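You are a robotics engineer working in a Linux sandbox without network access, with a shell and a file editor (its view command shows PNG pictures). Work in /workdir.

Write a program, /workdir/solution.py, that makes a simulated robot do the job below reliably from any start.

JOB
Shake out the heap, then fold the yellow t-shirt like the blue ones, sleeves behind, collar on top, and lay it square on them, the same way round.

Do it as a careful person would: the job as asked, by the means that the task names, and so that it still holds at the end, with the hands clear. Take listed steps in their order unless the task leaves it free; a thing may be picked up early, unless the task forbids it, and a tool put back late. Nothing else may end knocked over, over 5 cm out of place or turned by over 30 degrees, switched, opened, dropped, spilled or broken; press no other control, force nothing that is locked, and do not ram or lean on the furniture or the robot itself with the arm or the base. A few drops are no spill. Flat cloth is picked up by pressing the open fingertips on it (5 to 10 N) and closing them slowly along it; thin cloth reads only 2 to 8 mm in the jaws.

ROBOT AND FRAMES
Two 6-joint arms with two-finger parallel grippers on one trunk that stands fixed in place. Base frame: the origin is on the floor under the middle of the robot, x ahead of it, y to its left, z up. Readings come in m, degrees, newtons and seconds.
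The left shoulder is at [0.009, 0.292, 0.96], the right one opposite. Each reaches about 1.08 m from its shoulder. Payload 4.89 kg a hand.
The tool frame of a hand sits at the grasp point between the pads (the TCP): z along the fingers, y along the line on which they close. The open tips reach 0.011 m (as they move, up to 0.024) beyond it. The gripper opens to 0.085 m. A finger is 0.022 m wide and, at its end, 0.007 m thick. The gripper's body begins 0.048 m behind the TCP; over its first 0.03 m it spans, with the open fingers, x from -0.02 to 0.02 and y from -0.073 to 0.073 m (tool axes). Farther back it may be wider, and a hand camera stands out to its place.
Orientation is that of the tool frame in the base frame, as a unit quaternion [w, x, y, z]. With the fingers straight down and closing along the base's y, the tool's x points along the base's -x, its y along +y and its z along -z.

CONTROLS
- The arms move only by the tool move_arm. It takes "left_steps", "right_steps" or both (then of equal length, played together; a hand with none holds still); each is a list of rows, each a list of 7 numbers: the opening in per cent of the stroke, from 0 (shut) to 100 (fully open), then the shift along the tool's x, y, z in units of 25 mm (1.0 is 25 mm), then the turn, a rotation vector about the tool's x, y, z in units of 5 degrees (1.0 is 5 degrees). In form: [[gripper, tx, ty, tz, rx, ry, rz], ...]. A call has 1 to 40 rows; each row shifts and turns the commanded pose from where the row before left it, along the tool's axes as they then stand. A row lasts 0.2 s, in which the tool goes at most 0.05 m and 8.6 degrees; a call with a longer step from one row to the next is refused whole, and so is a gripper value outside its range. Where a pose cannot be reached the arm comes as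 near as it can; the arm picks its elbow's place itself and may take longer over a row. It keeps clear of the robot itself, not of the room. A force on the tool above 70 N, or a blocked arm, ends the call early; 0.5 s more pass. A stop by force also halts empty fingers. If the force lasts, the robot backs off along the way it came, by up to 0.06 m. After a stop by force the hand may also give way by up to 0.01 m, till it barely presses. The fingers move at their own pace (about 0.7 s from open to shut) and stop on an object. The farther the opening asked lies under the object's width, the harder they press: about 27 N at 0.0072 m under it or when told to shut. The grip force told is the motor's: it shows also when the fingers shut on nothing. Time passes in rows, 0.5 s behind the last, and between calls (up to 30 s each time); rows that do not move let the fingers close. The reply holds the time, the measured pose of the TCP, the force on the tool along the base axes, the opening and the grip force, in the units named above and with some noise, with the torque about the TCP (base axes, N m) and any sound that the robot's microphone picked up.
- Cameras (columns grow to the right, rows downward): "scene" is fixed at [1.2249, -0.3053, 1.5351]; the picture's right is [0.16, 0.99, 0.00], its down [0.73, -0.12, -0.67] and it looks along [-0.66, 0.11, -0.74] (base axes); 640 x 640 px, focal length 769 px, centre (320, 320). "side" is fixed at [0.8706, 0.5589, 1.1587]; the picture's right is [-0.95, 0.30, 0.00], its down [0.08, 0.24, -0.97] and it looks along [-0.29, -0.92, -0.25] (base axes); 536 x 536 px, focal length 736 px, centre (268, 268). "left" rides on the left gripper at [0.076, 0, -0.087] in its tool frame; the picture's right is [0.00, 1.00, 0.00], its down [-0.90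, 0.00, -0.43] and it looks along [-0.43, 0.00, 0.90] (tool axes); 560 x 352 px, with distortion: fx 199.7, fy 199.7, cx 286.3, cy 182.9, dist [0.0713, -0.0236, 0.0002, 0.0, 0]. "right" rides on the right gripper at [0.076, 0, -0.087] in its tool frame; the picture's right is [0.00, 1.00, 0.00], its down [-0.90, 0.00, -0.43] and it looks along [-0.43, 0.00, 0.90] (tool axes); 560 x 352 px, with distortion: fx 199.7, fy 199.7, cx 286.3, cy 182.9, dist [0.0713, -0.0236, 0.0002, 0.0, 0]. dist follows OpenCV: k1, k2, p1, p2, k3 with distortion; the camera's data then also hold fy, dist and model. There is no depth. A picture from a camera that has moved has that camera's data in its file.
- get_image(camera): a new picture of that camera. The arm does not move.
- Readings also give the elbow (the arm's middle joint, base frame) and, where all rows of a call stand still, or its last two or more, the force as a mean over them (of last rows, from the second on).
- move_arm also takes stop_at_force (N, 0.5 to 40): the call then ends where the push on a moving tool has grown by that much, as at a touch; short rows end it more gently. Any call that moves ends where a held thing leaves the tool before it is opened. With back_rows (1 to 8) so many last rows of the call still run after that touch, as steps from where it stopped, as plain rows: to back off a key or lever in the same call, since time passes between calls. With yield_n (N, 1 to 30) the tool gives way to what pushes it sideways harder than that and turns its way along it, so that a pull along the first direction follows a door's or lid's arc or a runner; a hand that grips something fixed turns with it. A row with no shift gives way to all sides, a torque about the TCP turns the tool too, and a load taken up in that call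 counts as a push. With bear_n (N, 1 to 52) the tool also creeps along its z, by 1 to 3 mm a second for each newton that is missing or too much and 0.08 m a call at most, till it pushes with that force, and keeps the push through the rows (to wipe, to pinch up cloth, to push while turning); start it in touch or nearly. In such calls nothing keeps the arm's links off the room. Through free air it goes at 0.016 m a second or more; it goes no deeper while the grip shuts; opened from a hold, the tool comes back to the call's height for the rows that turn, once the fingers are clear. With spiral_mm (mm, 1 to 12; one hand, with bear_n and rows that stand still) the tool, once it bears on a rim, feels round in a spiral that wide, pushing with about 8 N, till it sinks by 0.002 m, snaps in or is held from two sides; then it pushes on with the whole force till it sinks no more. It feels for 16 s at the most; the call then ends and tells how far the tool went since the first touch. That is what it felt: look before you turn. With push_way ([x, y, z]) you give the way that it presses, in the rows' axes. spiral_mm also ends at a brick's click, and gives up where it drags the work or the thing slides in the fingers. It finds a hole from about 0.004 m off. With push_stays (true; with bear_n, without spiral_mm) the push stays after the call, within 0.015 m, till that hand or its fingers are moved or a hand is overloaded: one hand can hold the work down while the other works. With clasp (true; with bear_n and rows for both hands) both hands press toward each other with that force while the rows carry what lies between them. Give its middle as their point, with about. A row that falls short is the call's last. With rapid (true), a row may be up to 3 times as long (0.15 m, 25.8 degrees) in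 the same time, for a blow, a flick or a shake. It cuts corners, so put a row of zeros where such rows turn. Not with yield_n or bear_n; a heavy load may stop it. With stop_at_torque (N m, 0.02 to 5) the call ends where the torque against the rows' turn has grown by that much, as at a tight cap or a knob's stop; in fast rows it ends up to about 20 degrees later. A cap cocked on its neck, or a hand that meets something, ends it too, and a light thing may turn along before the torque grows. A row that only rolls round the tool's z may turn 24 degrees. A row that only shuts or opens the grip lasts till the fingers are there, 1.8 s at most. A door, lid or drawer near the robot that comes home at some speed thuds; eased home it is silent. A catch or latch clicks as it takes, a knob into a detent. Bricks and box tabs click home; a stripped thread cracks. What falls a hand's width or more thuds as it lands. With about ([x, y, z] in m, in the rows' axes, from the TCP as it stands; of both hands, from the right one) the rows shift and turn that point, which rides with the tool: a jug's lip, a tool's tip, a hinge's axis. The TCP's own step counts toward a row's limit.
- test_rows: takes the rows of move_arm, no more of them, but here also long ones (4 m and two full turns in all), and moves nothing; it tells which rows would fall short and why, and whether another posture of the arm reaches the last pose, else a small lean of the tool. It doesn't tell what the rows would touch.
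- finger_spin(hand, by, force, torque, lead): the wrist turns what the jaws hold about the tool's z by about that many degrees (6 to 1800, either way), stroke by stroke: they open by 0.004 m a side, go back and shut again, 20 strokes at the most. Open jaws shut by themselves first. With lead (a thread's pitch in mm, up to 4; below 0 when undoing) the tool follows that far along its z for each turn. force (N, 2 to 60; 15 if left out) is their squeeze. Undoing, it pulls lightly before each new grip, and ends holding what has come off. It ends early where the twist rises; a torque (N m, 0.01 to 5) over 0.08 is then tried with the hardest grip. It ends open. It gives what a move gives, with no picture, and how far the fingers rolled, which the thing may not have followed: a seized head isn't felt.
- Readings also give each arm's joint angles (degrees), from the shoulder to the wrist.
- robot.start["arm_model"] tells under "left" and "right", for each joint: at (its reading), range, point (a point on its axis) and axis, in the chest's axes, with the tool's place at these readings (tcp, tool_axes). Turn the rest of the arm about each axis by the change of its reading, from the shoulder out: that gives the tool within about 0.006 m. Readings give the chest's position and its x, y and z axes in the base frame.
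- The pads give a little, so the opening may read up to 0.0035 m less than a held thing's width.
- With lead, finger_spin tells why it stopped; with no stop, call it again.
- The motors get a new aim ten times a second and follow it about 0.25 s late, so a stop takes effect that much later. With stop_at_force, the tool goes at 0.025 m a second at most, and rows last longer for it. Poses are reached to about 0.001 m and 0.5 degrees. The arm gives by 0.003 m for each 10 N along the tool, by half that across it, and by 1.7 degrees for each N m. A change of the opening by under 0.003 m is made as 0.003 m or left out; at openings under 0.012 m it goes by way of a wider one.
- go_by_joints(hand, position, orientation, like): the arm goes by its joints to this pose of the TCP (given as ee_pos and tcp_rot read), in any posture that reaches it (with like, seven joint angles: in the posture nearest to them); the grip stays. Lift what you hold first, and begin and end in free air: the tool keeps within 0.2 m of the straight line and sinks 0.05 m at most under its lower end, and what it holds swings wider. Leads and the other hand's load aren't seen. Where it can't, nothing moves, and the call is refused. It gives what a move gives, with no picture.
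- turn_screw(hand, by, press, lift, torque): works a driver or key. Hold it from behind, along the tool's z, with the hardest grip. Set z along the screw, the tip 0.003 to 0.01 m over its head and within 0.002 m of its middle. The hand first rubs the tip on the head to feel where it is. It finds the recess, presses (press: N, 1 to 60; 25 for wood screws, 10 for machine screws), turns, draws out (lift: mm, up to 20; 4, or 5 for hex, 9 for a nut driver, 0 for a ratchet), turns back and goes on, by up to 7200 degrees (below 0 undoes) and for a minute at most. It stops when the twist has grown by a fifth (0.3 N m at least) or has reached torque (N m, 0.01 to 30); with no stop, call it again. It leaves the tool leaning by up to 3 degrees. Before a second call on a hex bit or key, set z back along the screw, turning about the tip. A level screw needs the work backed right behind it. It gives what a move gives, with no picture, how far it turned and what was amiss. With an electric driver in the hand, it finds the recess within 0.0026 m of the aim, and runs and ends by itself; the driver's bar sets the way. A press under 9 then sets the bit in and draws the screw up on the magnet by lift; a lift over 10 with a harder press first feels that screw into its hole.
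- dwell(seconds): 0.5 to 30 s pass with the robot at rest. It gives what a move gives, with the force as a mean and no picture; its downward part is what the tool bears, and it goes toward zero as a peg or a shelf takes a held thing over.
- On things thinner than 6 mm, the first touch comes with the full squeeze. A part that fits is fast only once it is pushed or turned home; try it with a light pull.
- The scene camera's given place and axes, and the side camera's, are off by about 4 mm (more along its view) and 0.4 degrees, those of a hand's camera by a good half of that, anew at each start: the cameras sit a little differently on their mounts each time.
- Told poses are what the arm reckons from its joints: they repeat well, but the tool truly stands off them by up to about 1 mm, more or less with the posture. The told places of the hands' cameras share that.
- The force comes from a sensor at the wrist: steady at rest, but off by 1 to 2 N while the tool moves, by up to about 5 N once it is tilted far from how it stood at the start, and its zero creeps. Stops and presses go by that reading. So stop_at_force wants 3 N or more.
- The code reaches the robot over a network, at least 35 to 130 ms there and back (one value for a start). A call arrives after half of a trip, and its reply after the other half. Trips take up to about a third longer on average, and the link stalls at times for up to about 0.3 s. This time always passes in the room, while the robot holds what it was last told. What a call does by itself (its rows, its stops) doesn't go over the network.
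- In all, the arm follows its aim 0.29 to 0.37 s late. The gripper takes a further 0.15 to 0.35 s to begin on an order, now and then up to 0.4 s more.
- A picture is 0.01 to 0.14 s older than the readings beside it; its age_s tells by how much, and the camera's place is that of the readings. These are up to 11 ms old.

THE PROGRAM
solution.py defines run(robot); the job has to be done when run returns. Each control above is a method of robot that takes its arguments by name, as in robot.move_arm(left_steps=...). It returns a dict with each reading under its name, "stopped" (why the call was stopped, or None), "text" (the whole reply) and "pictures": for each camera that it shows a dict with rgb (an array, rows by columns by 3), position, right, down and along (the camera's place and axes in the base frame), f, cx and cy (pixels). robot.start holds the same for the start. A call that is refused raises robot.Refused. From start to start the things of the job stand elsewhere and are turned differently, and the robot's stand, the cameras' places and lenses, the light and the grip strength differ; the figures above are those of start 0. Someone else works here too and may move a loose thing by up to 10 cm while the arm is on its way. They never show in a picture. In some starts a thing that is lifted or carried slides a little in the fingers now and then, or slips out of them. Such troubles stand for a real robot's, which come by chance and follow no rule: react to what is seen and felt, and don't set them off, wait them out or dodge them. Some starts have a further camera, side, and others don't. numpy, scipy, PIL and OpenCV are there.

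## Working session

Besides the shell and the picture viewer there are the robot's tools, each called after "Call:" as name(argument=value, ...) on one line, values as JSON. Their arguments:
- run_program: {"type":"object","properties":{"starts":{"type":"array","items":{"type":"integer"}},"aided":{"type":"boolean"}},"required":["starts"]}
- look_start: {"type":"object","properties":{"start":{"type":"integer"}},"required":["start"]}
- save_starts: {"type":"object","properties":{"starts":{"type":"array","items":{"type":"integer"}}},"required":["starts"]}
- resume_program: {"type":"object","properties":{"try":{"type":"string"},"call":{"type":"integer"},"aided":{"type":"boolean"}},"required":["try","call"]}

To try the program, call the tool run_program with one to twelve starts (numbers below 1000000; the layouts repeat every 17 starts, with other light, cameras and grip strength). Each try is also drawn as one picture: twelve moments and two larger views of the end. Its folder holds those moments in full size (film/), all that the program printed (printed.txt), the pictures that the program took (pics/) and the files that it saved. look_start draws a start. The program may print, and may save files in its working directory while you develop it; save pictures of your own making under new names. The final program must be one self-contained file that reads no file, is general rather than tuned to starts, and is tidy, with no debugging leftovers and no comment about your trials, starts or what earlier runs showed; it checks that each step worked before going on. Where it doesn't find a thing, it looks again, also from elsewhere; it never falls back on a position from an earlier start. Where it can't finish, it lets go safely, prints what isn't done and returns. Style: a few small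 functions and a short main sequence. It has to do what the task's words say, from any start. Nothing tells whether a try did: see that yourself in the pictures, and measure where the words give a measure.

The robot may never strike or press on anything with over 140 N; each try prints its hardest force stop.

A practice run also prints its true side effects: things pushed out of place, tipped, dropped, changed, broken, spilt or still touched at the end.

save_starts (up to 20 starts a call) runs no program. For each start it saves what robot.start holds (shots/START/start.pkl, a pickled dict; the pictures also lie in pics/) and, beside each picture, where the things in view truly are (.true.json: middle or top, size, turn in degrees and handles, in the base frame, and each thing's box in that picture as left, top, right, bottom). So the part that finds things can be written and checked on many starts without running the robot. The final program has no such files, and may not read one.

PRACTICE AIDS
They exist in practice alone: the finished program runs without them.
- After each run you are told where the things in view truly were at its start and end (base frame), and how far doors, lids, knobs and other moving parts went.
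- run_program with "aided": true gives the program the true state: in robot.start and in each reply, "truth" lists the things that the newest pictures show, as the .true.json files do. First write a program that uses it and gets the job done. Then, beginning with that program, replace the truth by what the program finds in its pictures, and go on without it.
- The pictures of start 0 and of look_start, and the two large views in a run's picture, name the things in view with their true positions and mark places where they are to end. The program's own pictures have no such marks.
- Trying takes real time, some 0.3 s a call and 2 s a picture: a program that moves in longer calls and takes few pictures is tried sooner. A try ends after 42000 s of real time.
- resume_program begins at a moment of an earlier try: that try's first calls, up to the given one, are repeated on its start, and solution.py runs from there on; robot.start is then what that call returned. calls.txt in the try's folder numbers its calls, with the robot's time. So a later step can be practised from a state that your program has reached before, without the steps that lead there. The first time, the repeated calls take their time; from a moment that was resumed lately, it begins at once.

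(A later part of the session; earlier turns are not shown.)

```bash
cd /workdir/dev; cat core.py vision.py
```

```text
"""Shake out the yellow t-shirt, fold it like the blue ones and lay it on them."""
import cv2
import numpy as np
from scipy.spatial.transform import Rotation

HANDS = ("left", "right")
SHOULDER = {"left": np.array([0.06, 0.42, 0.96]), "right": np.array([0.06, -0.42, 0.96])}
PARK = {"left": (0.45, 0.80, 1.10), "right": (0.45, -0.35, 1.10)}
UP = np.array([0.0, 0.0, 1.0])
STROKE = 0.085          # widest opening of the jaws
TIP = 0.024             # from the TCP to the ends of the shut fingers
TABLE = 0.739           # height of the table top
HAND_BALLS = np.array([(0, 0, -0.19, 0.048), (0, 0, -0.145, 0.047), (0, 0, -0.1, 0.042), (0, 0.038, -0.055, 0.024),
                       (0, -0.038, -0.055, 0.024), (0, 0, -0.02, 0.018), (0.081, 0, -0.098, 0.026)])
ROOM = np.full((28, 28), 0.02)      # gaps needed between the balls of the two arms; 2 are shoulder, 7 upper arm, the last 7 hand
ROOM[:9, :-7] = ROOM[:-7, :9] = 0.014
ROOM[8] = ROOM[:, 8] = 0.03
ROOM[:2, -7:] = ROOM[-7:, :2] = 0.04
LEANS = np.array([(a, b) for a in range(-60, 61, 6) for b in range(-60, 61, 6) if np.hypot(a, b) <= 60], float)


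class Trouble(Exception):
    """A step did not work out."""


class Missed(Trouble):
    """The cloth was not caught, or not kept; it is worth another look and another try."""


# ---------------------------------------------------------------- geometry

def unit(v):
    return v / np.maximum(np.linalg.norm(v, axis=-1, keepdims=True), 1e-9)


def heading(v):
    return np.degrees(np.arctan2(v[1], v[0]))


def toward(degrees):
    return np.stack([np.cos(np.radians(degrees)), np.sin(np.radians(degrees))], -1)


def left_of(v):
    return np.array([-v[1], v[0]])


def wrap(degrees, period=360.0):
    return (degrees + period / 2) % period - period / 2


def above(xy, height):
    return np.array([xy[0], xy[1], TABLE + height])


def tool_axes(yaw, lean):
    """Fingers down, turned by yaw, with their tips swung by lean (degrees toward x and y)."""
    yaw, lean = np.atleast_1d(yaw), np.atleast_2d(lean)
    turn = Rotation.from_rotvec(yaw[:, None] * UP, degrees=True)
    swing = Rotation.from_rotvec(np.c_[lean[:, 1], -lean[:, 0], 0 * lean[:, 0]], degrees=True)
    return (swing * turn).as_matrix() @ np.diag([-1.0, 1.0, -1.0])


def yaw_and_lean(axes):
    z = axes[:, 2]
    lean = unit(z[:2]) * np.degrees(np.arccos(np.clip(-z[2], -1, 1)))
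    return heading(-(tool_axes(0.0, lean)[0] @ np.diag([-1.0, 1.0, -1.0])).T @ axes[:, 0]), lean


# ---------------------------------------------------------------- arms

def arm_shape(hand, tip, yaw, lean):
    """Balls (x, y, z, radius) that enclose the arm in each given posture, and how far each is from the arm's limits."""
    axes = tool_axes(yaw, lean)
    side, base, z = (1 if hand == "left" else -1), SHOULDER[hand], axes[:, :, 2]
    tcp = tip - TIP * z
    wrist = tcp - 0.242 * z
    radius = np.linalg.norm((wrist - base)[:, :2], axis=1)
    swing = heading((wrist - base).T) + side * np.degrees(np.arcsin(np.minimum(1, 0.134 / radius)))
    inward = side * np.cross(np.c_[toward(swing), 0 * swing], UP)
    ahead = unit(side * np.cross(inward, z))
    knuckle = wrist - 0.1 * ahead
    fore = knuckle - 0.134 * inward
    span = np.linalg.norm(fore - base, axis=1, keepdims=True)
    way = (fore - base) / span
    along = np.minimum((span ** 2 + 0.425 ** 2 - 0.392 ** 2) / (2 * span), 0.425)
    elbow = base + along * way + np.sqrt(0.425 ** 2 - along ** 2) * side * np.cross(inward, way)
    links = [(base + 0.07 * inward, base + 0.15 * inward, 2, 0.065), (base + 0.138 * inward, elbow + 0.138 * inward, 7, 0.06),
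             (elbow, fore, 6, 0.05), (fore, knuckle, 3, 0.05), (1.4 * knuckle - 0.4 * wrist, wrist, 3, 0.05)]
    balls = [np.c_[a + t * (b - a), 0 * swing + size] for a, b, count, size in links for t in np.linspace(0, 1, count)]
    balls += [np.c_[tcp + axes @ ball[:3], 0 * swing + ball[3]] for ball in HAND_BALLS]
    roll = heading([-(axes[:, :, k] * ahead).sum(1) for k in (0, 1)])
    roll = yaw - swing + wrap(roll - yaw + swing)
    return np.stack(balls, 1), np.minimum.reduce([0.811 - span[:, 0], radius - 0.28, (170 - np.abs(roll)) / 500])


def clearance(balls, blocks):
    """How far the balls stay from the table and from blocks (middle, direction, half sizes, top)."""
    gap = balls[..., 2] - TABLE
    for middle, along, half, top in blocks.values():
        outside = np.maximum(np.abs((balls[..., :2] - middle) @ np.c_[along, left_of(along)]) - half, 0)
        gap = np.minimum(gap, np.hypot(np.linalg.norm(outside, axis=-1), np.maximum(balls[..., 2] - top, 0)))
    return (gap - balls[..., 3]).min(-1) - 0.004


def best_postures(options, blocks):
    """The cheapest pair of postures that the arms reach clear of each other, and by how much even that one misses.

    options[hand] holds arrays of equal length under at, yaw, lean and cost, and under end if the hand is to slide on."""
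    balls, miss = {}, {}
    for hand, option in options.items():
        shapes = [arm_shape(hand, option[key], option["yaw"], option["lean"]) for key in ("at", "end") if key in option]
        balls[hand] = shapes[0][0]
        miss[hand] = np.maximum(0, -np.min([np.minimum(slack, clearance(shape, blocks)) for shape, slack in shapes], 0))
    misses = miss["left"][:, None] + miss["right"]
    costs = options["left"]["cost"][:, None] + options["right"]["cost"] + 1e8 * misses
    best = (np.inf,)
    for chunk in np.split(np.argsort(costs, axis=None)[:4000], [1, 30, 200, 600, 1200, 2000, 3000]):
        if len(chunk) == 0 or costs.flat[chunk[0]] >= best[0]:
            break
        i, j = np.unravel_index(chunk, costs.shape)
        a, b = balls["left"][i][:, :, None], balls["right"][j][:, None]
        overlap = np.maximum(0, ROOM + a[..., 3] + b[..., 3] - np.linalg.norm(a[..., :3] - b[..., :3], axis=-1)).max((1, 2))
        best = min(best, *zip(costs[i, j] + 1e8 * overlap, misses[i, j] + overlap, i, j))
    return {h: {key: options[h][key][k] for key in ("at", "yaw", "lean")} for h, k in zip(HANDS, best[2:])}, best[1]


def lean_options(pose, others=LEANS[:0]):
    leans = np.vstack([pose["lean"], others])
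    count = len(leans)
    return dict(at=np.tile(pose["at"], (count, 1)), yaw=np.full(count, pose["yaw"]), lean=leans, cost=((leans - pose["lean"]) ** 2).sum(1))


def with_reachable_leans(poses, free, blocks):
    """The poses, with the hands named in free leaned as little off their wish as reach and clearance allow."""
    for others in (LEANS[:0], LEANS):
        found, miss = best_postures({h: lean_options(poses[h], others if h in free else LEANS[:0]) for h in HANDS}, blocks)
        if not miss:
            break
    if miss: log("   infeasible", round(miss, 4), {h: np.round(poses[h]["at"], 3) for h in HANDS})  # DEV
    if miss > 0.012:
        raise Trouble("the arms have no room for this move")
    return {hand: dict(poses[hand], lean=found[hand]["lean"]) for hand in HANDS}


def blend(a, b, t):
    return {h: {key: a[h][key] + t * (b[h][key] - a[h][key]) for key in a[h]} for h in HANDS}


def tcp_pose(pose):
    axes = tool_axes(pose["yaw"], pose["lean"])[0]
    return pose["at"] - TIP * axes[:, 2], axes


def row_between(a, b):
    (p, r), (q, s) = tcp_pose(a), tcp_pose(b)
    turn = Rotation.from_matrix(r.T @ s).as_rotvec(degrees=True)
    return [float(v) for v in (np.clip(100 * b["grip"] / STROKE, 0, 100), *(r.T @ (q - p) / 0.025), *(turn / 5))]


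def rows_needed(a, b, step, turn):
    rows = np.array([row_between(a[h], b[h]) for h in HANDS])
    most = max(np.linalg.norm(rows[:, 1:4], axis=1).max() * 0.025 / step, np.linalg.norm(rows[:, 4:], axis=1).max() * 5 / turn)
    return max(1, int(np.ceil(most)))


class Arms:
    """Both arms. A pose holds at (the fingertips' place), yaw, lean and grip (the opening)."""

    def __init__(self, robot):
        self.robot, self.reply = robot, robot.start
        self.blocks = {}                # what stands on the table, by name
        self.picked = {}                # the pose in which each hand last took cloth
        self.doubted = np.zeros(2)      # where the shirt lay when it last seemed to have been moved
        self.pose = {h: dict(self.measured(h), grip=min(STROKE, robot.start[h + "_width"])) for h in HANDS}

    def measured(self, hand):
        axes = Rotation.from_quat(np.roll(self.reply[hand + "_tcp_rot"], -1)).as_matrix()
        yaw, lean = yaw_and_lean(axes)
        return dict(at=self.reply[hand + "_ee_pos"] + TIP * axes[:, 2], yaw=yaw, lean=lean)

    def at(self, hand):
        return self.pose[hand]["at"].copy()

    def force(self, hand):
        return np.array(self.reply[hand + "_ft_force"])

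    def holds(self, hand):
        return self.pose[hand]["grip"] == 0 and self.reply[hand + "_width"] > 0.0008

    def choose(self, options):
        """The best of the options for the hands named there; the other hand counts as parked."""
        parked = {h: lean_options(dict(at=PARK[h], yaw=0.0, lean=np.zeros(2))) for h in HANDS}
        for hand, option in options.items():
            outward = heading((option["at"] - SHOULDER[hand]).T) + (10 if hand == "left" else -10)
            option["yaw"] = outward + wrap(option["yaw"] - outward)
        return best_postures({**parked, **options}, self.blocks)

    def plan(self, stops, scale):
        """The poses of both hands after each row."""
        path = [self.pose]
        for stop in stops:
            start, free = path[-1], [h for h in HANDS if h in stop and not stop.get("rigid")]
            goal = {h: dict(start[h], **{k: np.array(v, float) for k, v in stop.get(h, {}).items()}) for h in HANDS}
            goal = with_reachable_leans(goal, free, self.blocks)
            if not stop.get("ramp"):
                start = {h: dict(start[h], grip=goal[h]["grip"]) for h in HANDS}
            count = max(stop.get("rows", 1), rows_needed(start, goal, scale * stop.get("step", 0.046), scale * 7.8))
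            for k in range(1, count + 1):
                last, pose = path[-1], with_reachable_leans(blend(start, goal, k / count), free, self.blocks)
                parts = rows_needed(last, pose, scale * 0.049, scale * 8.4)
                path += [blend(last, pose, i / parts) for i in range(1, parts + 1)]
        return path

    def move(self, *stops, **options):
        """Go through the stops: each gives what changes for each hand, and perhaps rows, step, ramp or rigid."""
        path = self.plan(stops, 3 if options.get("rapid") else 1)
        hands = [h for h in HANDS if any(h in stop for stop in stops)]
        shut = [h for h in hands if self.pose[h]["grip"] == path[-1][h]["grip"] == 0]
        holding = shut if all(map(self.holds, shut)) else []
        most = 6 if "stop_at_force" in options else 12 if any(map(self.holds, HANDS)) else 40
        size = int(np.ceil((len(path) - 1) / np.ceil((len(path) - 1) / most)))
        for first in range(0, len(path) - 1, size):
            part = path[first:first + size + 1]
            rows = {h + "_steps": [row_between(a[h], b[h]) for a, b in zip(part, part[1:])] for h in hands}
            self.reply = self.robot.move_arm(**rows, **options)
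            self.pose, astray = dict(part[-1]), False
            for hand in hands:
                wanted, seen = self.pose[hand], self.measured(hand)
                miss = np.linalg.norm(seen["at"] - wanted["at"])
                if miss > 0.002 or "bear_n" in options:
                    self.pose[hand] = dict(wanted, at=seen["at"] - 0.0003 * self.force(hand) * ("bear_n" in options))
                if abs(wrap(seen["yaw"] - wanted["yaw"])) + np.linalg.norm(seen["lean"] - wanted["lean"]) > 2:
                    self.pose[hand] = dict(self.pose[hand], yaw=wanted["yaw"] + wrap(seen["yaw"] - wanted["yaw"]), lean=seen["lean"])
                astray |= miss > 0.025
            log_move(self, len(part) - 1, hands)  # DEV
            if not all(map(self.holds, holding)):
                raise Missed("the cloth slipped out of the fingers")
            if "stop_at_force" in options and self.reply["stopped"]:
                return
            if astray or self.reply["stopped"]:
                raise Trouble(self.reply["stopped"] or "an arm fell short of its goal")

    def picture(self, camera):
        reply = self.robot.get_image(camera=camera)
        log_picture(reply, camera)  # DEV
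        return dict(reply["pictures"][camera], opening=self.reply.get(camera + "_width", STROKE))


# ---------------------------------------------------------------- seeing

PILE_HEIGHT = 0.042
CELL = 0.002
CORNER = np.array([0.1, -0.7])
GRID = CORNER + CELL * np.moveaxis(np.mgrid[:500, :1050], 0, -1).astype(np.float32)


def cell_of(xy):
    index = np.rint((np.asarray(xy) - CORNER) / CELL).astype(int)
    return np.clip(index[..., 0], 0, GRID.shape[0] - 1), np.clip(index[..., 1], 0, GRID.shape[1] - 1)


def disc(radius):
    size = 2 * int(round(radius / CELL)) + 1
    return cv2.getStructuringElement(cv2.MORPH_ELLIPSE, (size, size))


def morph(mask, operation, radius):
    return cv2.morphologyEx(mask.astype(np.uint8), operation, disc(radius)) > 0


def from_above(picture, height):
    """The picture laid on the grid at that height over the table, and where the view is not hidden by the own fingers."""
    offset = np.dstack([GRID, np.full(GRID.shape[:2], TABLE + height)]) - picture["position"]
    x, y, z = (offset @ picture[axis] for axis in ("right", "down", "along"))
    x, y = x / np.maximum(z, 0.01), y / np.maximum(z, 0.01)
    r2 = np.minimum(x * x + y * y, 3.0)
    k1, k2, p1, p2, k3 = picture.get("dist", np.zeros(5))
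    gain = 1 + r2 * (k1 + r2 * (k2 + r2 * k3))
    u = picture["f"] * (x * gain + 2 * p1 * x * y + p2 * (r2 + 2 * x * x)) + picture["cx"]
    v = picture.get("fy", picture["f"]) * (y * gain + p1 * (r2 + 2 * y * y) + 2 * p2 * x * y) + picture["cy"]
    rows, columns = picture["rgb"].shape[:2]
    seen = (z > 0.01) & (u > 1) & (u < columns - 2) & (v > 1) & (v < rows - 2)
    if "dist" in picture:
        finger = picture.get("opening", STROKE) / 0.27
        seen &= (y < 0.11) | ((np.abs(x) < finger - 0.02) & (y < 0.65)) | ((np.abs(x) > finger + 0.24) & (y < 0.28))
    rgb = cv2.remap(picture["rgb"], u.astype(np.float32), v.astype(np.float32), cv2.INTER_LINEAR)
    return rgb.astype(np.float32), seen


def colours(rgb):
    """Masks of the yellow, red, green and blue cells."""
    r, g, b = np.moveaxis(rgb, -1, 0)
    top = rgb.max(-1) + 12
    return dict(yellow=((np.minimum(r, g) - b) / top > 0.2) & (r > 0.97 * g) & (g > 0.55 * r),
                red=((r - g) / top > 0.36) & ((r - b) / top > 0.4),
                green=((g - r) / top > 0.15) & ((g - b) / top > 0.2),
                blue=((b - r) / top > 0.38) & (g > r))


def pieces(mask, least):
    """The connected parts of at least that area, filled, the largest first."""
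    contours, _ = cv2.findContours(mask.astype(np.uint8), cv2.RETR_EXTERNAL, cv2.CHAIN_APPROX_NONE)
    contours = sorted((c for c in contours if cv2.contourArea(c) * CELL ** 2 > least), key=cv2.contourArea, reverse=True)
    return [cv2.drawContours(np.zeros(mask.shape, np.uint8), [c], 0, 1, -1) > 0 for c in contours]


def shirt_in(picture, height):
    """The cells that the shirt covers in this picture, those of its print, and the cells that the picture shows."""
    rgb, seen = from_above(picture, height)
    colour = {name: mask & seen for name, mask in colours(rgb).items()}
    cloth = morph(colour["yellow"] | colour["red"] | colour["green"], cv2.MORPH_CLOSE, 0.004)
    shirt = np.zeros_like(seen)
    for piece in pieces(cloth, 0.0005):
        if colour["yellow"][piece].mean() > 0.6 and colour["green"][piece].mean() < V.get("green", 0.16):
            shirt |= piece
    return shirt, shirt & colour["red"], seen


def agreed(masks, seens):
    """The cells that are set in every picture that shows them. High parts, which shift from view to view, drop out."""
    return np.any(masks, 0) & np.all([mask | ~seen for mask, seen in zip(masks, seens)], 0)


def footprint(pictures, height=0.003):
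    """The shirt: the cells it covers, whether its print shows and whether it is all in view. None if there is no shirt."""
    shirts, prints, seens = zip(*(shirt_in(picture, height) for picture in pictures))
    found = pieces(agreed(shirts, seens), 0.008)
    if not found:
        return None
    return dict(mask=found[0], middle=GRID[found[0]].mean(0), printed=(np.any(prints, 0) & found[0]).sum() * CELL ** 2 > 0.0003,
                whole=np.any(seens, 0)[morph(found[0], cv2.MORPH_DILATE, 0.004)].all(), height=height)


def has_moved(shirt, picture, place):
    """Whether cloth that lay near place is gone from this picture, or a flat shirt has spread beyond its outline."""
    mask, _, seen = shirt_in(picture, shirt["height"])
    changed = morph(shirt["mask"], cv2.MORPH_ERODE, 0.014) & ~mask
    if not shirt.get("heaped"):
        changed |= mask & ~morph(shirt["mask"], cv2.MORPH_DILATE, 0.024)
    near = np.linalg.norm(GRID - place, axis=-1) < (0.1 if shirt.get("heaped") else 0.06)
    log("   changed", (changed & near & seen).sum() * CELL ** 2, "seen", (near & seen).sum() / near.sum())  # DEV
    return (changed & near & morph(seen, cv2.MORPH_ERODE, 0.004)).sum() * CELL ** 2 > V.get("moved", 0.0008)


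def outline(mask):
    """Points one cell apart round the mask, counter-clockwise."""
    contour = max(cv2.findContours(mask.astype(np.uint8), cv2.RETR_EXTERNAL, cv2.CHAIN_APPROX_NONE)[0], key=len)
    points = CORNER + CELL * contour[:, 0, ::-1]
    if np.sum(points[:, 0] * np.roll(points[:, 1], -1) - points[:, 1] * np.roll(points[:, 0], -1)) < 0:
        points = points[::-1]
    points = sum(np.roll(points, k, 0) for k in (-1, 0, 1)) / 3
    run = np.r_[0, np.cumsum(np.linalg.norm(np.diff(points, axis=0), axis=1))]
    marks = np.arange(0, run[-1], CELL)
    return np.c_[np.interp(marks, run, points[:, 0]), np.interp(marks, run, points[:, 1])]


def corners_of(mask):
    """The outline's outer corners: place, direction into the cloth, and likeness (0 to 1) to a sewn right angle."""
    points = outline(mask)
    def edge(near, far):
        return unit(np.roll(points, -far, 0) - np.roll(points, -near, 0))
    def turning(near, far):
        return wrap(heading(edge(near, far).T) - heading(edge(-far, -near).T))
    wide, close = turning(3, 15), turning(1, 6)
    sharp = turning(0, 8)
    found = []
    for k in np.flatnonzero((sharp > 40) & np.all([sharp >= np.roll(sharp, s) for s in range(-8, 9)], 0)):
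        likeness = np.exp(-((wide[k] - 90) / 30) ** 2 - ((close[k] - 75) / 45) ** 2)
        found.append(dict(at=points[k], inward=unit(edge(3, 15)[k] - edge(-15, -3)[k]), likeness=likeness))
    return found


def cover(mask, origin, along, u, v):
    """The share of a rectangle (ranges u along the direction and v to its left) that the mask covers."""
    a, b = np.meshgrid(np.arange(*u, 0.004), np.arange(*v, 0.004))
    return mask[cell_of(origin + a[..., None] * along + b[..., None] * left_of(along))].mean()


def extent(mask, origin, way, band=0.011):
    """How far the mask reaches from origin along way, within band of that line."""
    cells = GRID[mask] - origin
    return np.max(cells[np.abs(cells @ left_of(way)) < band] @ way, initial=0) + CELL / 2


def middle_line(mask, origin, along, marks):
    """The line midway between the side edges at these distances from origin: its start, its direction, and the widths."""
    left, right = (np.array([extent(mask, origin + u * along, side * left_of(along)) for u in marks]) for side in (1, -1))
    slope, offset = np.polyfit(marks, (left - right) / 2, 1)
    return origin + offset * left_of(along), unit(along + slope * left_of(along)), left + right


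def far_edge(mask):
    """The longest straight edge that faces away from the robot: its middle, and the direction from it into the cloth."""
    points, ways = outline(mask), toward(np.arange(125, 236))
    depth = points @ ways.T - (points @ ways.T).min(0)
    best = np.argmax(np.maximum(0, 0.02 - depth).sum(0))
    return points[depth[:, best] < 0.015].mean(0), ways[best]


def find_hem(mask):
    """The hem's middle and corners, the direction toward the collar and half the width, if the hem lies out straight."""
    middle, along = far_edge(mask)
    middle, _, widths = middle_line(mask, middle, along, (0.04, 0.06, 0.08))
    if np.abs(widths - 0.315).max() > 0.04 or cover(mask, middle, along, (0.015, 0.08), (-0.12, 0.12)) < 0.95:
        return None
    points = outline(mask)
    points = points[(points - middle) @ along < 0.06]
    corners = [points[np.argmax(points @ (side * left_of(along) - along))] for side in (-1, 1)]
    return dict(middle=middle, corners=corners, along=along, half=widths.mean() / 2)


def side_edge(mask, out, marks):
    """Where the side edge that faces out, fitted at these distances from the hem, meets the hem; and its direction."""
    middle, along = far_edge(mask)
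    out = np.sign(out @ left_of(along)) * left_of(along)
    slope, offset = np.polyfit(marks, [extent(mask, middle + u * along, out) for u in marks], 1)
    return middle + offset * out, unit(along + slope * out)


def rectangle_of(mask):
    """Middle, direction of the long side, length and width of the smallest rectangle round the mask."""
    middle, size, angle = cv2.minAreaRect(outline(mask).astype(np.float32))
    return np.array(middle), toward(angle if size[0] > size[1] else angle + 90), max(size) + CELL, min(size) + CELL


def box_of(mask, along):
    """Middle, length and width of the box round the mask that lies along this direction."""
    axes = np.c_[along, left_of(along)]
    low, high = np.percentile(GRID[mask] @ axes, [0.3, 99.7], axis=0)
    return dict(middle=axes @ (low + high) / 2, along=along, length=high[0] - low[0] + CELL, width=high[1] - low[1] + CELL)


def band_of(mask, way):
    """The box of a shirt with folded sides, which lies roughly along way; its side edges give the direction."""
    marks = np.linspace(-0.32, 0.32, 9) * box_of(mask, way)["length"]
    _, along, widths = middle_line(mask, GRID[mask].mean(0), way, marks)
    return dict(box_of(mask, along), widths=widths)


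def pile_in(pictures):
    """The pile's middle, direction toward its collar, length and width; None unless the pictures show all of it."""
    views, seens = zip(*(from_above(picture, PILE_HEIGHT) for picture in pictures))
    blue, seen = agreed([colours(rgb)["blue"] & seen for rgb, seen in zip(views, seens)], seens), np.any(seens, 0)
    for piece in pieces(morph(blue, cv2.MORPH_OPEN, 0.004), 0.025):
        middle, along, length, width = rectangle_of(piece)
        if length < 0.3 and piece.sum() * CELL ** 2 > 0.8 * length * width and seen[morph(piece, cv2.MORPH_DILATE, 0.004)].all():
            lines = np.hypot(*np.gradient(cv2.GaussianBlur(views[0].mean(-1), (0, 0), 1.2)))
            ends = [cover(lines, middle, s * along, (length / 2 - 0.07, length / 2 - 0.03), (-0.05, 0.05)) for s in (1, -1)]
            return dict(middle=middle, along=along if ends[0] > ends[1] else -along, length=length, width=width, outline=outline(piece)[::5])
    return None



def bluest(pictures, otherwise):
    """The middle of the largest blue patch in the pictures."""
    views = [from_above(picture, PILE_HEIGHT) for picture in pictures]
    blue = pieces(np.any([colours(rgb)["blue"] & seen for rgb, seen in views], 0), 0.008)
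    return GRID[blue[0]].mean(0) if blue else otherwise


def beside(pile, point):
    """How far the point lies outside the pile's outline."""
    return -cv2.pointPolygonTest(pile["outline"].astype(np.float32), tuple(map(float, point)), True)
```

```bash
cd /workdir/dev; cat skills.py
```

```text
# ---------------------------------------------------------------- what the hands do

UPRIGHT = dict(lean=(0, 0))


def view_options(hand, eye, target):
    """Postures that put the hand's camera at or near eye, with target in the free part of its picture."""
    options = []
    for short in (0.0, 0.04, 0.08, 0.14):
        place = eye + short * unit((SHOULDER[hand] - eye) * [1, 1, 0])
        aim = unit(target - place)
        for yaw in range(-180, 180, 30):
            lean = unit(aim[:2]) * np.degrees(np.arccos(-aim[2])) - 7 * toward(yaw)
            tip = place - tool_axes(yaw, lean)[0] @ [0.076, 0, -0.087 - TIP]
            options.append((tip, yaw, lean, abs(yaw) + 5000 * short))
    return dict(zip(("at", "yaw", "lean", "cost"), map(np.array, zip(*options))))


def look(arms, target, **eyes):
    """Pictures of a place on the table from the given eyes, one for each hand named; the other hand parks."""
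    poses, _ = arms.choose({hand: view_options(hand, eye, above(target, 0)) for hand, eye in eyes.items()})
    arms.move({hand: dict(pose, grip=STROKE) for hand, pose in poses.items()})
    return [arms.picture(hand) for hand in eyes]


def edge_spot(edge, inward, bite=0.026, height=0.002, play=0, tilt=0):
    """One finger is to stand still on the cloth, bite inside its edge; the other, lower by the tilt, sweeps the edge up to it."""
    return dict(at=edge + (bite - 0.002) * inward, way=inward, slide=bite / 2, play=play, tilt=tilt, height=height, opening=bite + 0.004)


def pinch_options(spot):
    """Postures from which the jaws shut on the spot as they slide along its way, give or take its play."""
    options = []
    for turn in np.arange(-spot["play"], spot["play"] + 1, 10):
        way = toward(heading(spot["way"]) + turn)
        start, end = above(spot["at"] - spot["slide"] * way, spot["height"]), above(spot["at"], spot["height"])
        for yaw in heading(way) + np.array([-90, 90]):
            for lean in range(-45, 46, 5):
                swing = lean * toward(yaw)
                edge = np.append(np.sign(lean) * 0.009 * np.cos(np.radians(lean)) * toward(yaw), 0.0095 * abs(np.sin(np.radians(lean))))
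                cost = (swing ** 2).sum() + 0.2 * turn ** 2 + (5 * abs(wrap(yaw - spot["yaw"])) if "yaw" in spot else 0.2 * abs(wrap(yaw)))
                options.append((start + edge, end + edge, wrap(yaw), swing + spot["tilt"] * way, cost))
    return dict(zip(("at", "end", "yaw", "lean", "cost"), map(np.array, zip(*options))))


def hover(arms, spots, height):
    """Bring the open fingers over the spots; gives the poses in which they will touch."""
    poses, miss = arms.choose({hand: pinch_options(spot) for hand, spot in spots.items()})
    if miss > 0.006:
        raise Trouble("the cloth lies out of reach")
    over = {hand: dict(poses[hand], at=poses[hand]["at"] + height * UP, grip=spot["opening"]) for hand, spot in spots.items()}
    idle = {hand: poses[hand] for hand in HANDS if hand not in spots and np.linalg.norm(arms.at(hand) - PARK[hand]) > 0.01}
    arms.move({**over, **idle})
    return {hand: poses[hand] for hand in spots}


def pinch(arms, shirt, spots):
    """See that the shirt still lies as it lay, press the open fingertips on the spots and shut them slowly along it."""
    poses = hover(arms, spots, 0.14 if shirt.get("heaped") else 0.08)
    seen_again = np.linalg.norm(shirt["middle"] - arms.doubted) < 0.005
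    if not seen_again and any([has_moved(shirt, arms.picture(hand), spot["at"]) for hand, spot in spots.items()]):
        arms.doubted = shirt["middle"]
        raise Missed("the shirt has been moved")
    arms.move({h: dict(p, at=p["at"] + 0.018 * UP) for h, p in poses.items()},
              dict({h: dict(at=p["at"] + 0.001 * UP) for h, p in poses.items()}, rows=2, rigid=True))
    lines = {h: toward(pose["yaw"] + 90) for h, pose in poses.items()}
    slides = {h: np.append(np.copysign(spots[h]["slide"], line @ spots[h]["way"]) * line, 0) for h, line in lines.items()}
    arms.move(dict({h: {} for h in poses}, rows=2, rigid=True),
              dict({h: dict(at=arms.at(h) + slides[h], grip=0.0) for h in poses}, rows=4, ramp=True, rigid=True), bear_n=V.get("press", 6))
    arms.picked.update(poses)
    if not all(arms.holds(hand) for hand in poses):
        release(arms, list(poses), opening=0.04)
        raise Missed("the fingers shut on nothing")


def release(arms, hands, way=(0, 0), wipe=0.025, opening=0.018):
    """Open the fingers, stroke on along way so that the rear one lays the edge flat, and rise."""
    way = np.append(way, 0)
    arms.move(dict({h: dict(at=arms.at(h) + opening / 2 * way, grip=opening) for h in hands}, rows=3),
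              dict({h: dict(at=arms.at(h) + (opening / 2 + wipe) * way) for h in hands}, rows=2),
              dict({h: dict(at=arms.at(h) + (opening / 2 + wipe) * way + 0.06 * UP) for h in hands}, rows=2))


def let_go(arms):
    """Put what is still held back where it was taken, open the fingers and raise them clear of the cloth."""
    shut = [h for h in HANDS if arms.pose[h]["grip"] == 0 and h in arms.picked]
    heights = {h: max(0.1, arms.at(h)[2] - TABLE) for h in HANDS}
    raised = {h: dict(at=above(arms.at(h), heights[h])) for h in HANDS}
    back = [{h: dict(arms.picked[h], at=above(arms.picked[h]["at"], height or heights[h])) for h in shut} for height in (None, 0.015)]
    for step in (lambda: arms.move(raised, *back), lambda: shut and release(arms, shut, opening=0.04)):
        try:
            step()
        except (Trouble, arms.robot.Refused):
            pass


def turn_over(arms, shirt, edge, target, way, height):
    """Take the cloth by this point of its edge with the left hand and turn it over along way, onto the target."""
    pinch(arms, shirt, dict(left=edge_spot(edge, way)))
    start, lean = arms.at("left"), arms.pose["left"]["lean"]
    travel = above(target - 0.03 * way, height) - start
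    arc = [(t, travel * (1 - np.cos(np.pi * t)) / 2 + 0.4 * np.linalg.norm(travel) * np.sin(np.pi * t) * UP) for t in np.arange(1, 7) / 6]
    arms.move(*(dict(left=dict(at=start + shift, lean=(1 - t) * lean), step=0.035) for t, shift in arc))
    release(arms, ["left"], way)


def shifted(arms, shift, rise, **rest):
    """A stop for both hands, upright, this far from where they are."""
    return dict({h: dict(at=arms.at(h) + np.append(shift, rise), **UPRIGHT) for h in HANDS}, **rest)


def abreast(x, y, height, span, **rest):
    return {hand: dict(rest, at=above((x, y + side * span / 2), height)) for hand, side in zip(HANDS, (1, -1))}


def span_of(arms):
    return np.linalg.norm(arms.at("left") - arms.at("right"))


def stretch(arms, most):
    """Draw the hands apart till the cloth between them is just taut, or to this span."""
    x, y, z = (arms.at("left") + arms.at("right")) / 2
    while span_of(arms) < most - 0.01:
        arms.move(dict(abreast(x, y, z - TABLE, most), step=0.01), stop_at_force=3)
        if arms.reply["stopped"] and arms.force("right")[1] - arms.force("left")[1] > 4:
            return span_of(arms) - 0.015
    return most


def between(arms):
    return (arms.at("left") + arms.at("right"))[:2] / 2


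def farthest(arms, y, yaws):
    """How far ahead both hands get, abreast as they are and just over the table."""
    for x in np.arange(0.8, 0.5, -0.01):
        goal = abreast(x, y, 0.01, span_of(arms), lean=np.zeros(2))
        if not best_postures({h: lean_options(dict(goal[h], yaw=yaws[h]), LEANS[np.hypot(*LEANS.T) < 51]) for h in HANDS}, arms.blocks)[1]:
            break
    return x


def retried(step, arms, *arguments):
    """Do a step that begins with a look; after a miss, do it again."""
    for tries_left in (2, 1, 0):
        try:
            return step(arms, *arguments)
        except Missed as missed:
            log("missed", missed)  # DEV
            if not tries_left:
                raise
            let_go(arms)
```

```bash
cd /workdir/dev; cat job.py; cat devlog.py
```

```text
# ---------------------------------------------------------------- the job

AHEAD = np.array([1.0, 0.0])
CUFF_SPAN = 0.39                                    # a little less than the shirt measures between the held cuffs
HEM_MARK, SLEEVE_MARK, TOP_MARK = 0.022, 0.3, 0.38  # distances from the hem at which the sides are taken
NEAREST = 0.34                                      # nearer than this, both hands abreast meet the robot
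ROLL = 0.055                                        # height at which the collar is drawn over the shirt
DRAWN_BY_LIFT = ((0.01, 0.036, 0.069, 0.11, 0.16), (0.04, 0.1, 0.15, 0.2, 0.25))  # how far the hem follows the lifted collar


def survey(arms):
    """The pile, and where the shirt lies. Tells the arms that a wall may stand right behind the shirt."""
    pictures = look(arms, (0.6, -0.05), left=above((0.55, 0.3), 0.58), right=above((0.55, -0.15), 0.58))
    shirt = footprint(pictures, 0.02) or footprint(look(arms, (0.55, 0.6), left=above((0.55, 0.6), 0.58)), 0.02)
    if not shirt:
        raise Trouble("the yellow shirt is not to be seen")
    pile = find_pile(arms, bluest(pictures, np.array([0.55, 0.0])))
    shirt = see_shirt(arms, shirt["middle"], height=0.02)
    wall = max(0.87, GRID[shirt["mask"]][:, 0].max())
    log("wall", wall)  # DEV
    arms.blocks["wall"] = (np.array([wall + 0.5, 0]), AHEAD, np.array([0.5, 2]), TABLE + 0.18)
    return pile, shirt["middle"]


def find_pile(arms, place):
    """Look at the blue shirts from straight above, and tell the arms of them."""
    for height in (0.42, 0.42, 0.5, 0.58, 0.5):
        pictures = look(arms, place, right=above(place - (0.02, 0), height))
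        pile = pile_in(pictures)
        if pile and np.linalg.norm(pile["middle"] - place) < 0.025:
            arms.blocks["pile"] = (pile["middle"], pile["along"], np.array([pile["length"], pile["width"]]) / 2, TABLE + PILE_HEIGHT + 0.016)
            log("pile", pile["middle"], pile["along"], pile["length"], pile["width"])  # DEV
            return pile
        place = bluest(pictures, place)
    raise Trouble("the blue shirts are not to be seen")


def see_shirt(arms, place, eye=0.56, height=0.003):
    """The whole shirt, seen from above."""
    for eye in (eye, 0.56, 0.62):
        hand = "left" if place[1] > -0.05 else "right"
        shirt = footprint(look(arms, place, **{hand: above(place - (0.08 * eye, 0), eye)}), height)
        if shirt and shirt["whole"]:
            return shirt
        place = shirt["middle"] - (0.03, 0) if shirt else place
    raise Trouble("the yellow shirt is not to be seen")


def lane_beside(pile):
    """The line to the left of the pile on which the spread shirt, sleeves near and hem far, has room."""
    x, y = pile["outline"].T
    least = np.max(y + np.where(x < 0.52, 0.22, 0.172))
    return max(0.2, least + np.interp(least, (0.4, 0.55), (0.04, 0)))


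def corner_spot(corner):
    return dict(at=corner["at"] + 0.028 * corner["inward"], way=left_of(corner["inward"]), slide=0.005, play=80, tilt=0, height=0.003, opening=0.034)


def corners_to_lift(shirt, pile, heaped):
    """A left and a right corner off the pile: of a heap those farthest apart, else those on the side of the sleeves."""
    corners = [c for c in corners_of(shirt["mask"]) if beside(pile, corner_spot(c)["at"]) > 0.015] if shirt else []
    pairs = [(a, b) for a in corners for b in corners if a["at"][1] > b["at"][1] and np.linalg.norm(a["at"] - b["at"]) > 0.1]
    if not pairs:
        raise Trouble("no corners of the shirt are to be seen")

    def merit(pair):
        a, b = (corner["at"] for corner in pair)
        return np.linalg.norm(a - b) + 0.02 * sum(corner["likeness"] for corner in pair) - (0 if heaped else 0.6 * (a[0] + b[0]))

    return max(pairs, key=merit)


def shake_out(arms, place, pile, heaped):
    """Lift the shirt by two corners, spread it, shake it and trail it down toward the robot; gives its place."""
    shirt = footprint(look(arms, place, left=above(place + (-0.08, 0.13), 0.33), right=above(place + (-0.03, -0.15), 0.33))) if heaped \
        else see_shirt(arms, place, height=0.008)
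    pair, lane = corners_to_lift(shirt, pile, heaped), lane_beside(pile)
    log("corners", pair)  # DEV
    pinch(arms, dict(shirt, heaped=True), {hand: corner_spot(corner) for hand, corner in zip(HANDS, pair)})
    hang = abreast(0.6, lane, 0.44, min(CUFF_SPAN, span_of(arms) + 0.1 * heaped), **UPRIGHT)
    for hand, corner, other in zip(HANDS, pair, (-90, 90)):
        hang[hand]["yaw"] = np.clip(arms.pose[hand]["yaw"] + wrap(other - heading(corner["inward"])), -90, 110)
    arms.move({h: dict(at=arms.at(h) + (0.25 * (0.6 - arms.at(h)[0]), 0, 0.28)) for h in HANDS}, hang)
    span = stretch(arms, CUFF_SPAN)
    high, low = (dict(abreast(0.6, lane, height, span), rigid=True) for height in (0.44, 0.33))
    arms.move(low, low, high, high, low, low, high, high, rapid=True)
    arms.move(abreast(0.67, lane, 0.31, span, **UPRIGHT), abreast(0.365, lane, 0.025, span, **UPRIGHT))
    release(arms, HANDS, opening=0.045)
    return np.array([0.48, lane])


def lay_out(arms, shirt, hem, lane):
    """Lift the shirt by the corners of its hem till it hangs free and trail it out flat, away from the robot; gives its place."""
    ends = hem["corners"]
    pinch(arms, shirt, {hand: dict(edge_spot(end + 0.015 * unit(other - end), hem["along"], play=50), yaw=yaw)
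                        for hand, end, other, yaw in zip(HANDS, ends, ends[::-1], (-90, -100))})
    span = span_of(arms)
    yaws = {h: arms.pose[h]["yaw"] + wrap(90 - heading(ends[0] - ends[1])) for h in HANDS}
    limits = {turn: min(0.79, farthest(arms, lane, dict(yaws, right=yaws["right"] + turn))) for turn in (0, -10, -20, -30, 10)}
    turn = max(limits, key=lambda turn: limits[turn] - 0.0012 * abs(turn))
    limit, yaws["right"] = limits[turn], yaws["right"] + turn
    end = min(0.755, limit - 0.01)
    log("hem end", end, turn)  # DEV
    hang = {hand: dict(pose, yaw=yaws[hand]) for hand, pose in abreast(max(0.27, end - 0.44), lane, 0.47, span, **UPRIGHT).items()}
    arms.move(abreast(between(arms)[0] - 0.08, lane, 0.25, span, **UPRIGHT), hang)
    if V.pop("drop", 0): arms.move(dict(right=dict(grip=0.03), rows=3)); arms.move(dict(right=dict(grip=0.0), rows=3)); raise Missed("test drop")  # DEV
    arms.move(shifted(arms, (0, 0), -0.05, rows=2), abreast(end - 0.06, lane, 0.035, span, **UPRIGHT))
    arms.move(dict(abreast(end, lane, 0.009, span, **UPRIGHT), step=0.03))
    release(arms, HANDS, AHEAD, wipe=min(0.02, limit - end - 0.008))
    return np.array([end - 0.2, lane])


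def lies_flat(shirt, hem):
    """Whether the shirt lies on its face with all of its body spread out."""
    mask, middle, along = shirt["mask"], hem["middle"], hem["along"]
    log("flat", shirt["printed"], along, extent(mask, middle, along, 0.08), cover(mask, middle, along, (0.015, 0.36), (-0.135, 0.135)))  # DEV
    return not shirt["printed"] and along @ AHEAD < -0.9 and extent(mask, middle, along, 0.08) > 0.4 \
        and cover(mask, middle, along, (0.015, 0.36), (-0.135, 0.135)) > 0.98


def spread(arms, place, pile):
    """Shake the shirt out and lay it flat on its face beside the pile; gives its place and its width."""
    shaken = False
    for _ in range(8):
        shirt = see_shirt(arms, place)
        hem, place = shaken and find_hem(shirt["mask"]), shirt["middle"]
        log("area", shirt["mask"].sum() * CELL ** 2, "hem", bool(hem))  # DEV
        if hem and lies_flat(shirt, hem):
            return place, 2 * hem["half"]
        heaped = shirt["mask"].sum() * CELL ** 2 < 0.055
        try:
            place, shaken = lay_out(arms, shirt, hem, lane_beside(pile)) if hem else shake_out(arms, place, pile, heaped), True
        except Missed as missed:
            log("missed", missed)  # DEV
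            let_go(arms)
    raise Trouble("the shirt would not lie flat")


def fold_in(arms, place, pile, side, mark, guide):
    """Turn in the left (1) or right (-1) edge at mark from the hem, if the shirt is wider there than the pile.

    guide holds the side of a straight edge to measure from, how long it is, and how far it lies from the shirt's middle."""
    shirt = see_shirt(arms, place)
    corner, along = side_edge(shirt["mask"], guide["side"] * left_of(AHEAD), np.linspace(0.04, guide["length"], 7))
    hem, out = corner + guide["side"] * guide["half"] * left_of(along), -side * left_of(along)
    hem += (0.1 - extent(shirt["mask"], hem + 0.1 * along, -along)) * along
    cells = GRID[shirt["mask"]] - hem
    root = hem + max(mark, cells[np.argmax(cells @ (out - along))] @ along + 0.02) * along
    reach, line = extent(shirt["mask"], root, out), pile["width"] / 2
    log("fold in", side, mark, "hem", hem, along, "beyond", round(reach - line, 4))  # DEV
    if reach < line + 0.017:
        return
    while beside(pile, root + reach * out) < 0.046 and reach > line + 0.05:
        reach -= CELL
    line -= V.get("hem_in", 0.011) if mark == HEM_MARK else V.get("top_in", 0.002)
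    target = min(2 * line - reach, 0.4 * reach + 0.6 * line - 0.054)
    turn_over(arms, shirt, root + reach * out, hem + mark * along + target * out, -out, 0.013 if mark == HEM_MARK else 0.02)


def fold_sides(arms, place, pile, body):
    """Turn each sleeve onto the back, then the hem's corner on its side, then whatever still stands out."""
    guide = dict(side=1, length=0.2, half=body / 2)
    for side in (-1, 1):
        for mark in (SLEEVE_MARK, HEM_MARK, TOP_MARK, SLEEVE_MARK, HEM_MARK):
            retried(fold_in, arms, place, pile, side, mark, guide)
            if side == 1:
                guide = dict(side=-1, length=0.34, half=pile["width"] / 2)


def end_spots(shirt, band, bite, aside, height):
    """Spots for the two hands on the near end of the band."""
    way = band["along"]
    middle, _, _ = middle_line(shirt["mask"], band["middle"] - (band["length"] / 2 - 0.04) * way, way, (0, 0.02, 0.04, 0.06))
    lines = [middle + side * aside * left_of(way) for side in (1, -1)]
    reach = [extent(shirt["mask"], line, -way) for line in lines]
    return {hand: dict(edge_spot(line - max(reach) * way, way, bite + np.ptp(reach), height, 40, 6), yaw=yaw)
            for hand, line, yaw in zip(HANDS, lines, (-90, 90))}


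def hem_seen(arms, way):
    """The middle of the hem, which lies ahead of the hands."""
    masks, _, seens = zip(*(shirt_in(arms.picture(hand), 0.008) for hand in HANDS))
    u, v = ((GRID[agreed(masks, seens)] - between(arms)) @ np.c_[way, left_of(way)]).T
    u, v = (values[(np.abs(v) < 0.13) & (u < 0.3)] for values in (u, v))
    ends = [np.max(u[side * v > 0.02], initial=0) for side in (1, -1)]
    log("hem seen from", between(arms), "ends", np.round(ends, 3))  # DEV
    if min(ends) < 0.04 or np.ptp(ends) > 0.06:
        raise Missed("the hem is not where it should be")
    v = v[u > min(ends) - 0.035]
    log("   sides", v.max(), v.min())  # DEV
    return between(arms) + np.mean(ends) * way + np.clip((v.max() + v.min()) / 2, -0.025, 0.025) * left_of(way)


def fold_top(arms, place):
    """Draw the hem within reach and roll the collar half over it, low so that the sleeves stay in; gives the packet's place."""
    shirt = see_shirt(arms, place)
    band = band_of(shirt["mask"], AHEAD)
    log("band", band)  # DEV
    if V.pop("again", 0): raise Trouble("test restart")  # DEV
    if band["length"] < 0.39 or np.abs(band["widths"] - 0.18).max() > 0.04:
        raise Trouble("the sides are not folded in evenly")
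    way, hem = band["along"], band["middle"] + band["length"] / 2 * band["along"]
    pinch(arms, shirt, end_spots(shirt, band, 0.036, 0.07, 0.003))
    grips = {h: arms.at(h)[:2] - between(arms) for h in HANDS}

    def over(point, height):
        return dict({h: dict(at=above(point + grip, height), **UPRIGHT) for h, grip in grips.items()}, step=0.03)

    limit = farthest(arms, hem[1], {h: arms.pose[h]["yaw"] for h in HANDS}) - 0.035
    excess = max(0, hem[0] - limit + 0.01)
    pull = np.clip(between(arms)[0] - NEAREST, 0, excess)
    turn, slack, hem = between(arms) - pull * way, max(excess - pull, 0.04), hem - excess * way
    log("top limit", limit, "excess", excess, "pull", pull)  # DEV
    arms.move(over(turn, 0.04), over(turn, np.interp(excess - pull, *DRAWN_BY_LIFT)), over(turn, slack), over(turn + (slack - 0.01) * way, ROLL))
    for ahead, height in ((0.17, ROLL), (0.1, V.get("mid", 0.07))):
        arms.move(over(hem - ahead * way, height))
        hem = hem_seen(arms, way)
    end = hem - max(0, hem[0] - limit - 0.015) * way + V.get("over", 0.0) * way
    arms.move(over(end - 0.035 * way, 0.055), over(end, 0.018))
    release(arms, HANDS, way, wipe=0.02 - max(0, end[0] - limit), opening=0.022)
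    return end - 0.07 * way


def stack(arms, place, pile):
    """Lift the packet by its fold and trail it onto the pile, from the pile's collar to its fold; gives the pile."""
    shirt = see_shirt(arms, place, 0.45, 0.012)
    band = band_of(shirt["mask"], AHEAD)
    log("packet", band, shirt["printed"])  # DEV
    if not shirt["printed"] or band["length"] > 0.28 or band["width"] > 0.24:
        raise Trouble("the top is not folded over as it should be")
    way, length = band["along"], band["length"]
    pinch(arms, shirt, end_spots(shirt, band, 0.034, 0.064, 0.006))
    axes = np.c_[way, left_of(way)]
    held = {h: dict(at=(arms.at(h)[:2] - between(arms)) @ axes + (0, (between(arms) - band["middle"]) @ left_of(way)),
                    yaw=arms.pose[h]["yaw"] - heading(way)) for h in HANDS}

    def over_pile(ahead, height, **rest):
        axes = np.c_[pile["along"], left_of(pile["along"])]
        return dict({h: dict(at=above(pile["middle"] + axes @ (grip["at"] + (ahead, 0)), PILE_HEIGHT + height),
                             yaw=grip["yaw"] + heading(pile["along"]), **UPRIGHT) for h, grip in held.items()}, **rest)

    hang, end = length - 0.025, V.get("end_in", 0.037) - length / 2
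    arms.move(shifted(arms, 0.08 * way, 0.14), shifted(arms, 0.1 * way, hang + 0.08), over_pile(length / 2 + 0.05, hang + 0.035))
    now = pile_in([arms.picture(hand) for hand in HANDS])
    log("pile now", now and (now["middle"] - pile["middle"], heading(now["along"]) - heading(pile["along"]), now["length"], now["width"]))  # DEV
    if now and np.linalg.norm(now["middle"] - pile["middle"]) > 0.025:
        pile = dict(now, along=np.sign(now["along"] @ pile["along"]) * now["along"])
        arms.move(over_pile(length / 2 + 0.05, hang + 0.035))
    arms.move(over_pile(length / 2 + 0.05, hang - 0.015, step=0.03), over_pile(length / 2 - 0.04, hang - 0.025, step=0.03),
              over_pile(end + 0.03, 0.05, step=0.03), over_pile(end, 0.018, step=0.02))
    release(arms, HANDS, -pile["along"], wipe=0.015, opening=0.03)
    return pile


def report(arms, pile):
    """Look at the shirt on the pile and say whether it lies as it should."""
    shirt = footprint(look(arms, pile["middle"], right=above(pile["middle"] - (0.03, 0), 0.42)), PILE_HEIGHT + 0.016)
    if not shirt or not shirt["printed"]:
        raise Trouble("the shirt does not lie face up on the pile")
    box = box_of(shirt["mask"], pile["along"])
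    shift = (box["middle"] - pile["middle"]) @ np.c_[pile["along"], left_of(pile["along"])]
    larger = np.array([box["length"] - pile["length"], box["width"] - pile["width"]])
    print("off", shift, "size", round(box["length"], 3), round(box["width"], 3), "fill", round(shirt["mask"].sum() * CELL ** 2 / box["length"] / box["width"], 3))  # DEV
    arms.picture("scene")  # DEV
    edges, size = np.max(np.abs(shift) + np.abs(larger) / 2), np.abs(larger).max()
    print("Done:" if max(edges, size) <= 0.025 else "Not done neatly:",
          f"the shirt lies folded on the pile, its edges within {100 * edges:.1f} cm and its size within {100 * size:.1f} cm of the pile's.")


def do_job(arms, pile, place):
    place, body = spread(arms, place, pile)
    fold_sides(arms, place, pile, body)
    place = retried(fold_top, arms, place)
    report(arms, retried(stack, arms, place, find_pile(arms, pile["middle"])))


def run(robot):
    setup(robot)  # DEV
    arms, pile = Arms(robot), None
    for _ in range(3):
        try:
            pile, place = (pile, np.array([0.55, lane_beside(pile)])) if pile else survey(arms)
            return do_job(arms, pile, place)
        except (Trouble, robot.Refused) as trouble:
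            print(f"A step failed: {trouble}.")
            log("trouble", trouble)  # DEV
            let_go(arms)
            if V.get("once", 1): return arms.picture("scene")  # DEV
    print("Not done: the yellow shirt does not lie folded on the blue ones.")

# ---------------------------------------------------------------- DEV
import time as _time, json as _json
V = {}
_T0 = _time.time()
_LOG = []
def log(*a):
    _LOG.append(" ".join(str(x) for x in a))
    if V.get("echo"): print(_LOG[-1])
    else: open("log.txt", "w").write("\n".join(_LOG) + "\n")
def log_move(arms, n, hands):
    r = arms.reply
    extra = [l for l in r["text"].split("\n") if ("short" in l or "sound" in l or "heard" in l or "left the" in l)]
    log(f"[{_time.time()-_T0:5.0f}s {r['clock']:6.1f}] {n:2d}r", *(f"{h[0]}:{np.round(arms.measured(h)['at'],3).tolist()} y{arms.pose[h]['yaw']:.0f} l{np.round(arms.pose[h]['lean']).astype(int).tolist()} w{1000*r[h+'_width']:.1f} F{r[h+'_ft_force']}" for h in hands), r["stopped"] or "", *extra)
def log_picture(r, cam):
    for t in r.get("truth", []):
        if "yellow" in t["name"]: log("   truth", cam, {k: v for k, v in t.items() if k not in ("name", "box", "corners")}); break
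    else: log("   pic", cam)
def setup(robot):
    np.set_printoptions(precision=3, suppress=True)
    th = {}
    for t in robot.start.get("truth", []): th.setdefault(t["name"], t["centre"][:2])
    key = [v for k in ("small yellow t-shirt", "folded blue t-shirt") for v in th.get(k, (0, 0))]
    s = min(SIGN, key=lambda k: np.linalg.norm(np.array(SIGN[k]) - key)) if th else -1
    c = robot.start['clock']
    V.update(VARIANTS.get(s, {}) if c < 1 else RESUME[min(RESUME, key=lambda k: abs(k - c))])
    log("layout", s, V, key, SIGN.get(s))
SIGN = {0: [0.868, -0.247, 0.585, -0.151], 1: [0.815, 0.093, 0.577, 0.184], 2: [0.677, -0.077, 0.432, 0.054], 3: [0.758, -0.036, 0.497, 0.073], 4: [0.762, -0.004, 0.469, -0.022], 5: [0.799, 0.076, 0.503, 0.166], 6: [0.821, 0.125, 0.511, 0.086], 7: [0.693, -0.268, 0.383, -0.181], 8: [0.743, 0.08, 0.526, 0.113], 9: [0.676, -0.035, 0.381, 0.062], 10: [0.816, -0.246, 0.478, -0.235], 11: [0.779, 0.046, 0.499, -0.011], 12: [0.717, 0.096, 0.518, 0.242], 13: [0.762, 0.063, 0.444, -0.026], 14: [0.742, 0.004, 0.469, 0.05], 15: [0.859, -0.206, 0.5, -0.195], 16: [0.824, 0.18, 0.56, 0.264]}
```

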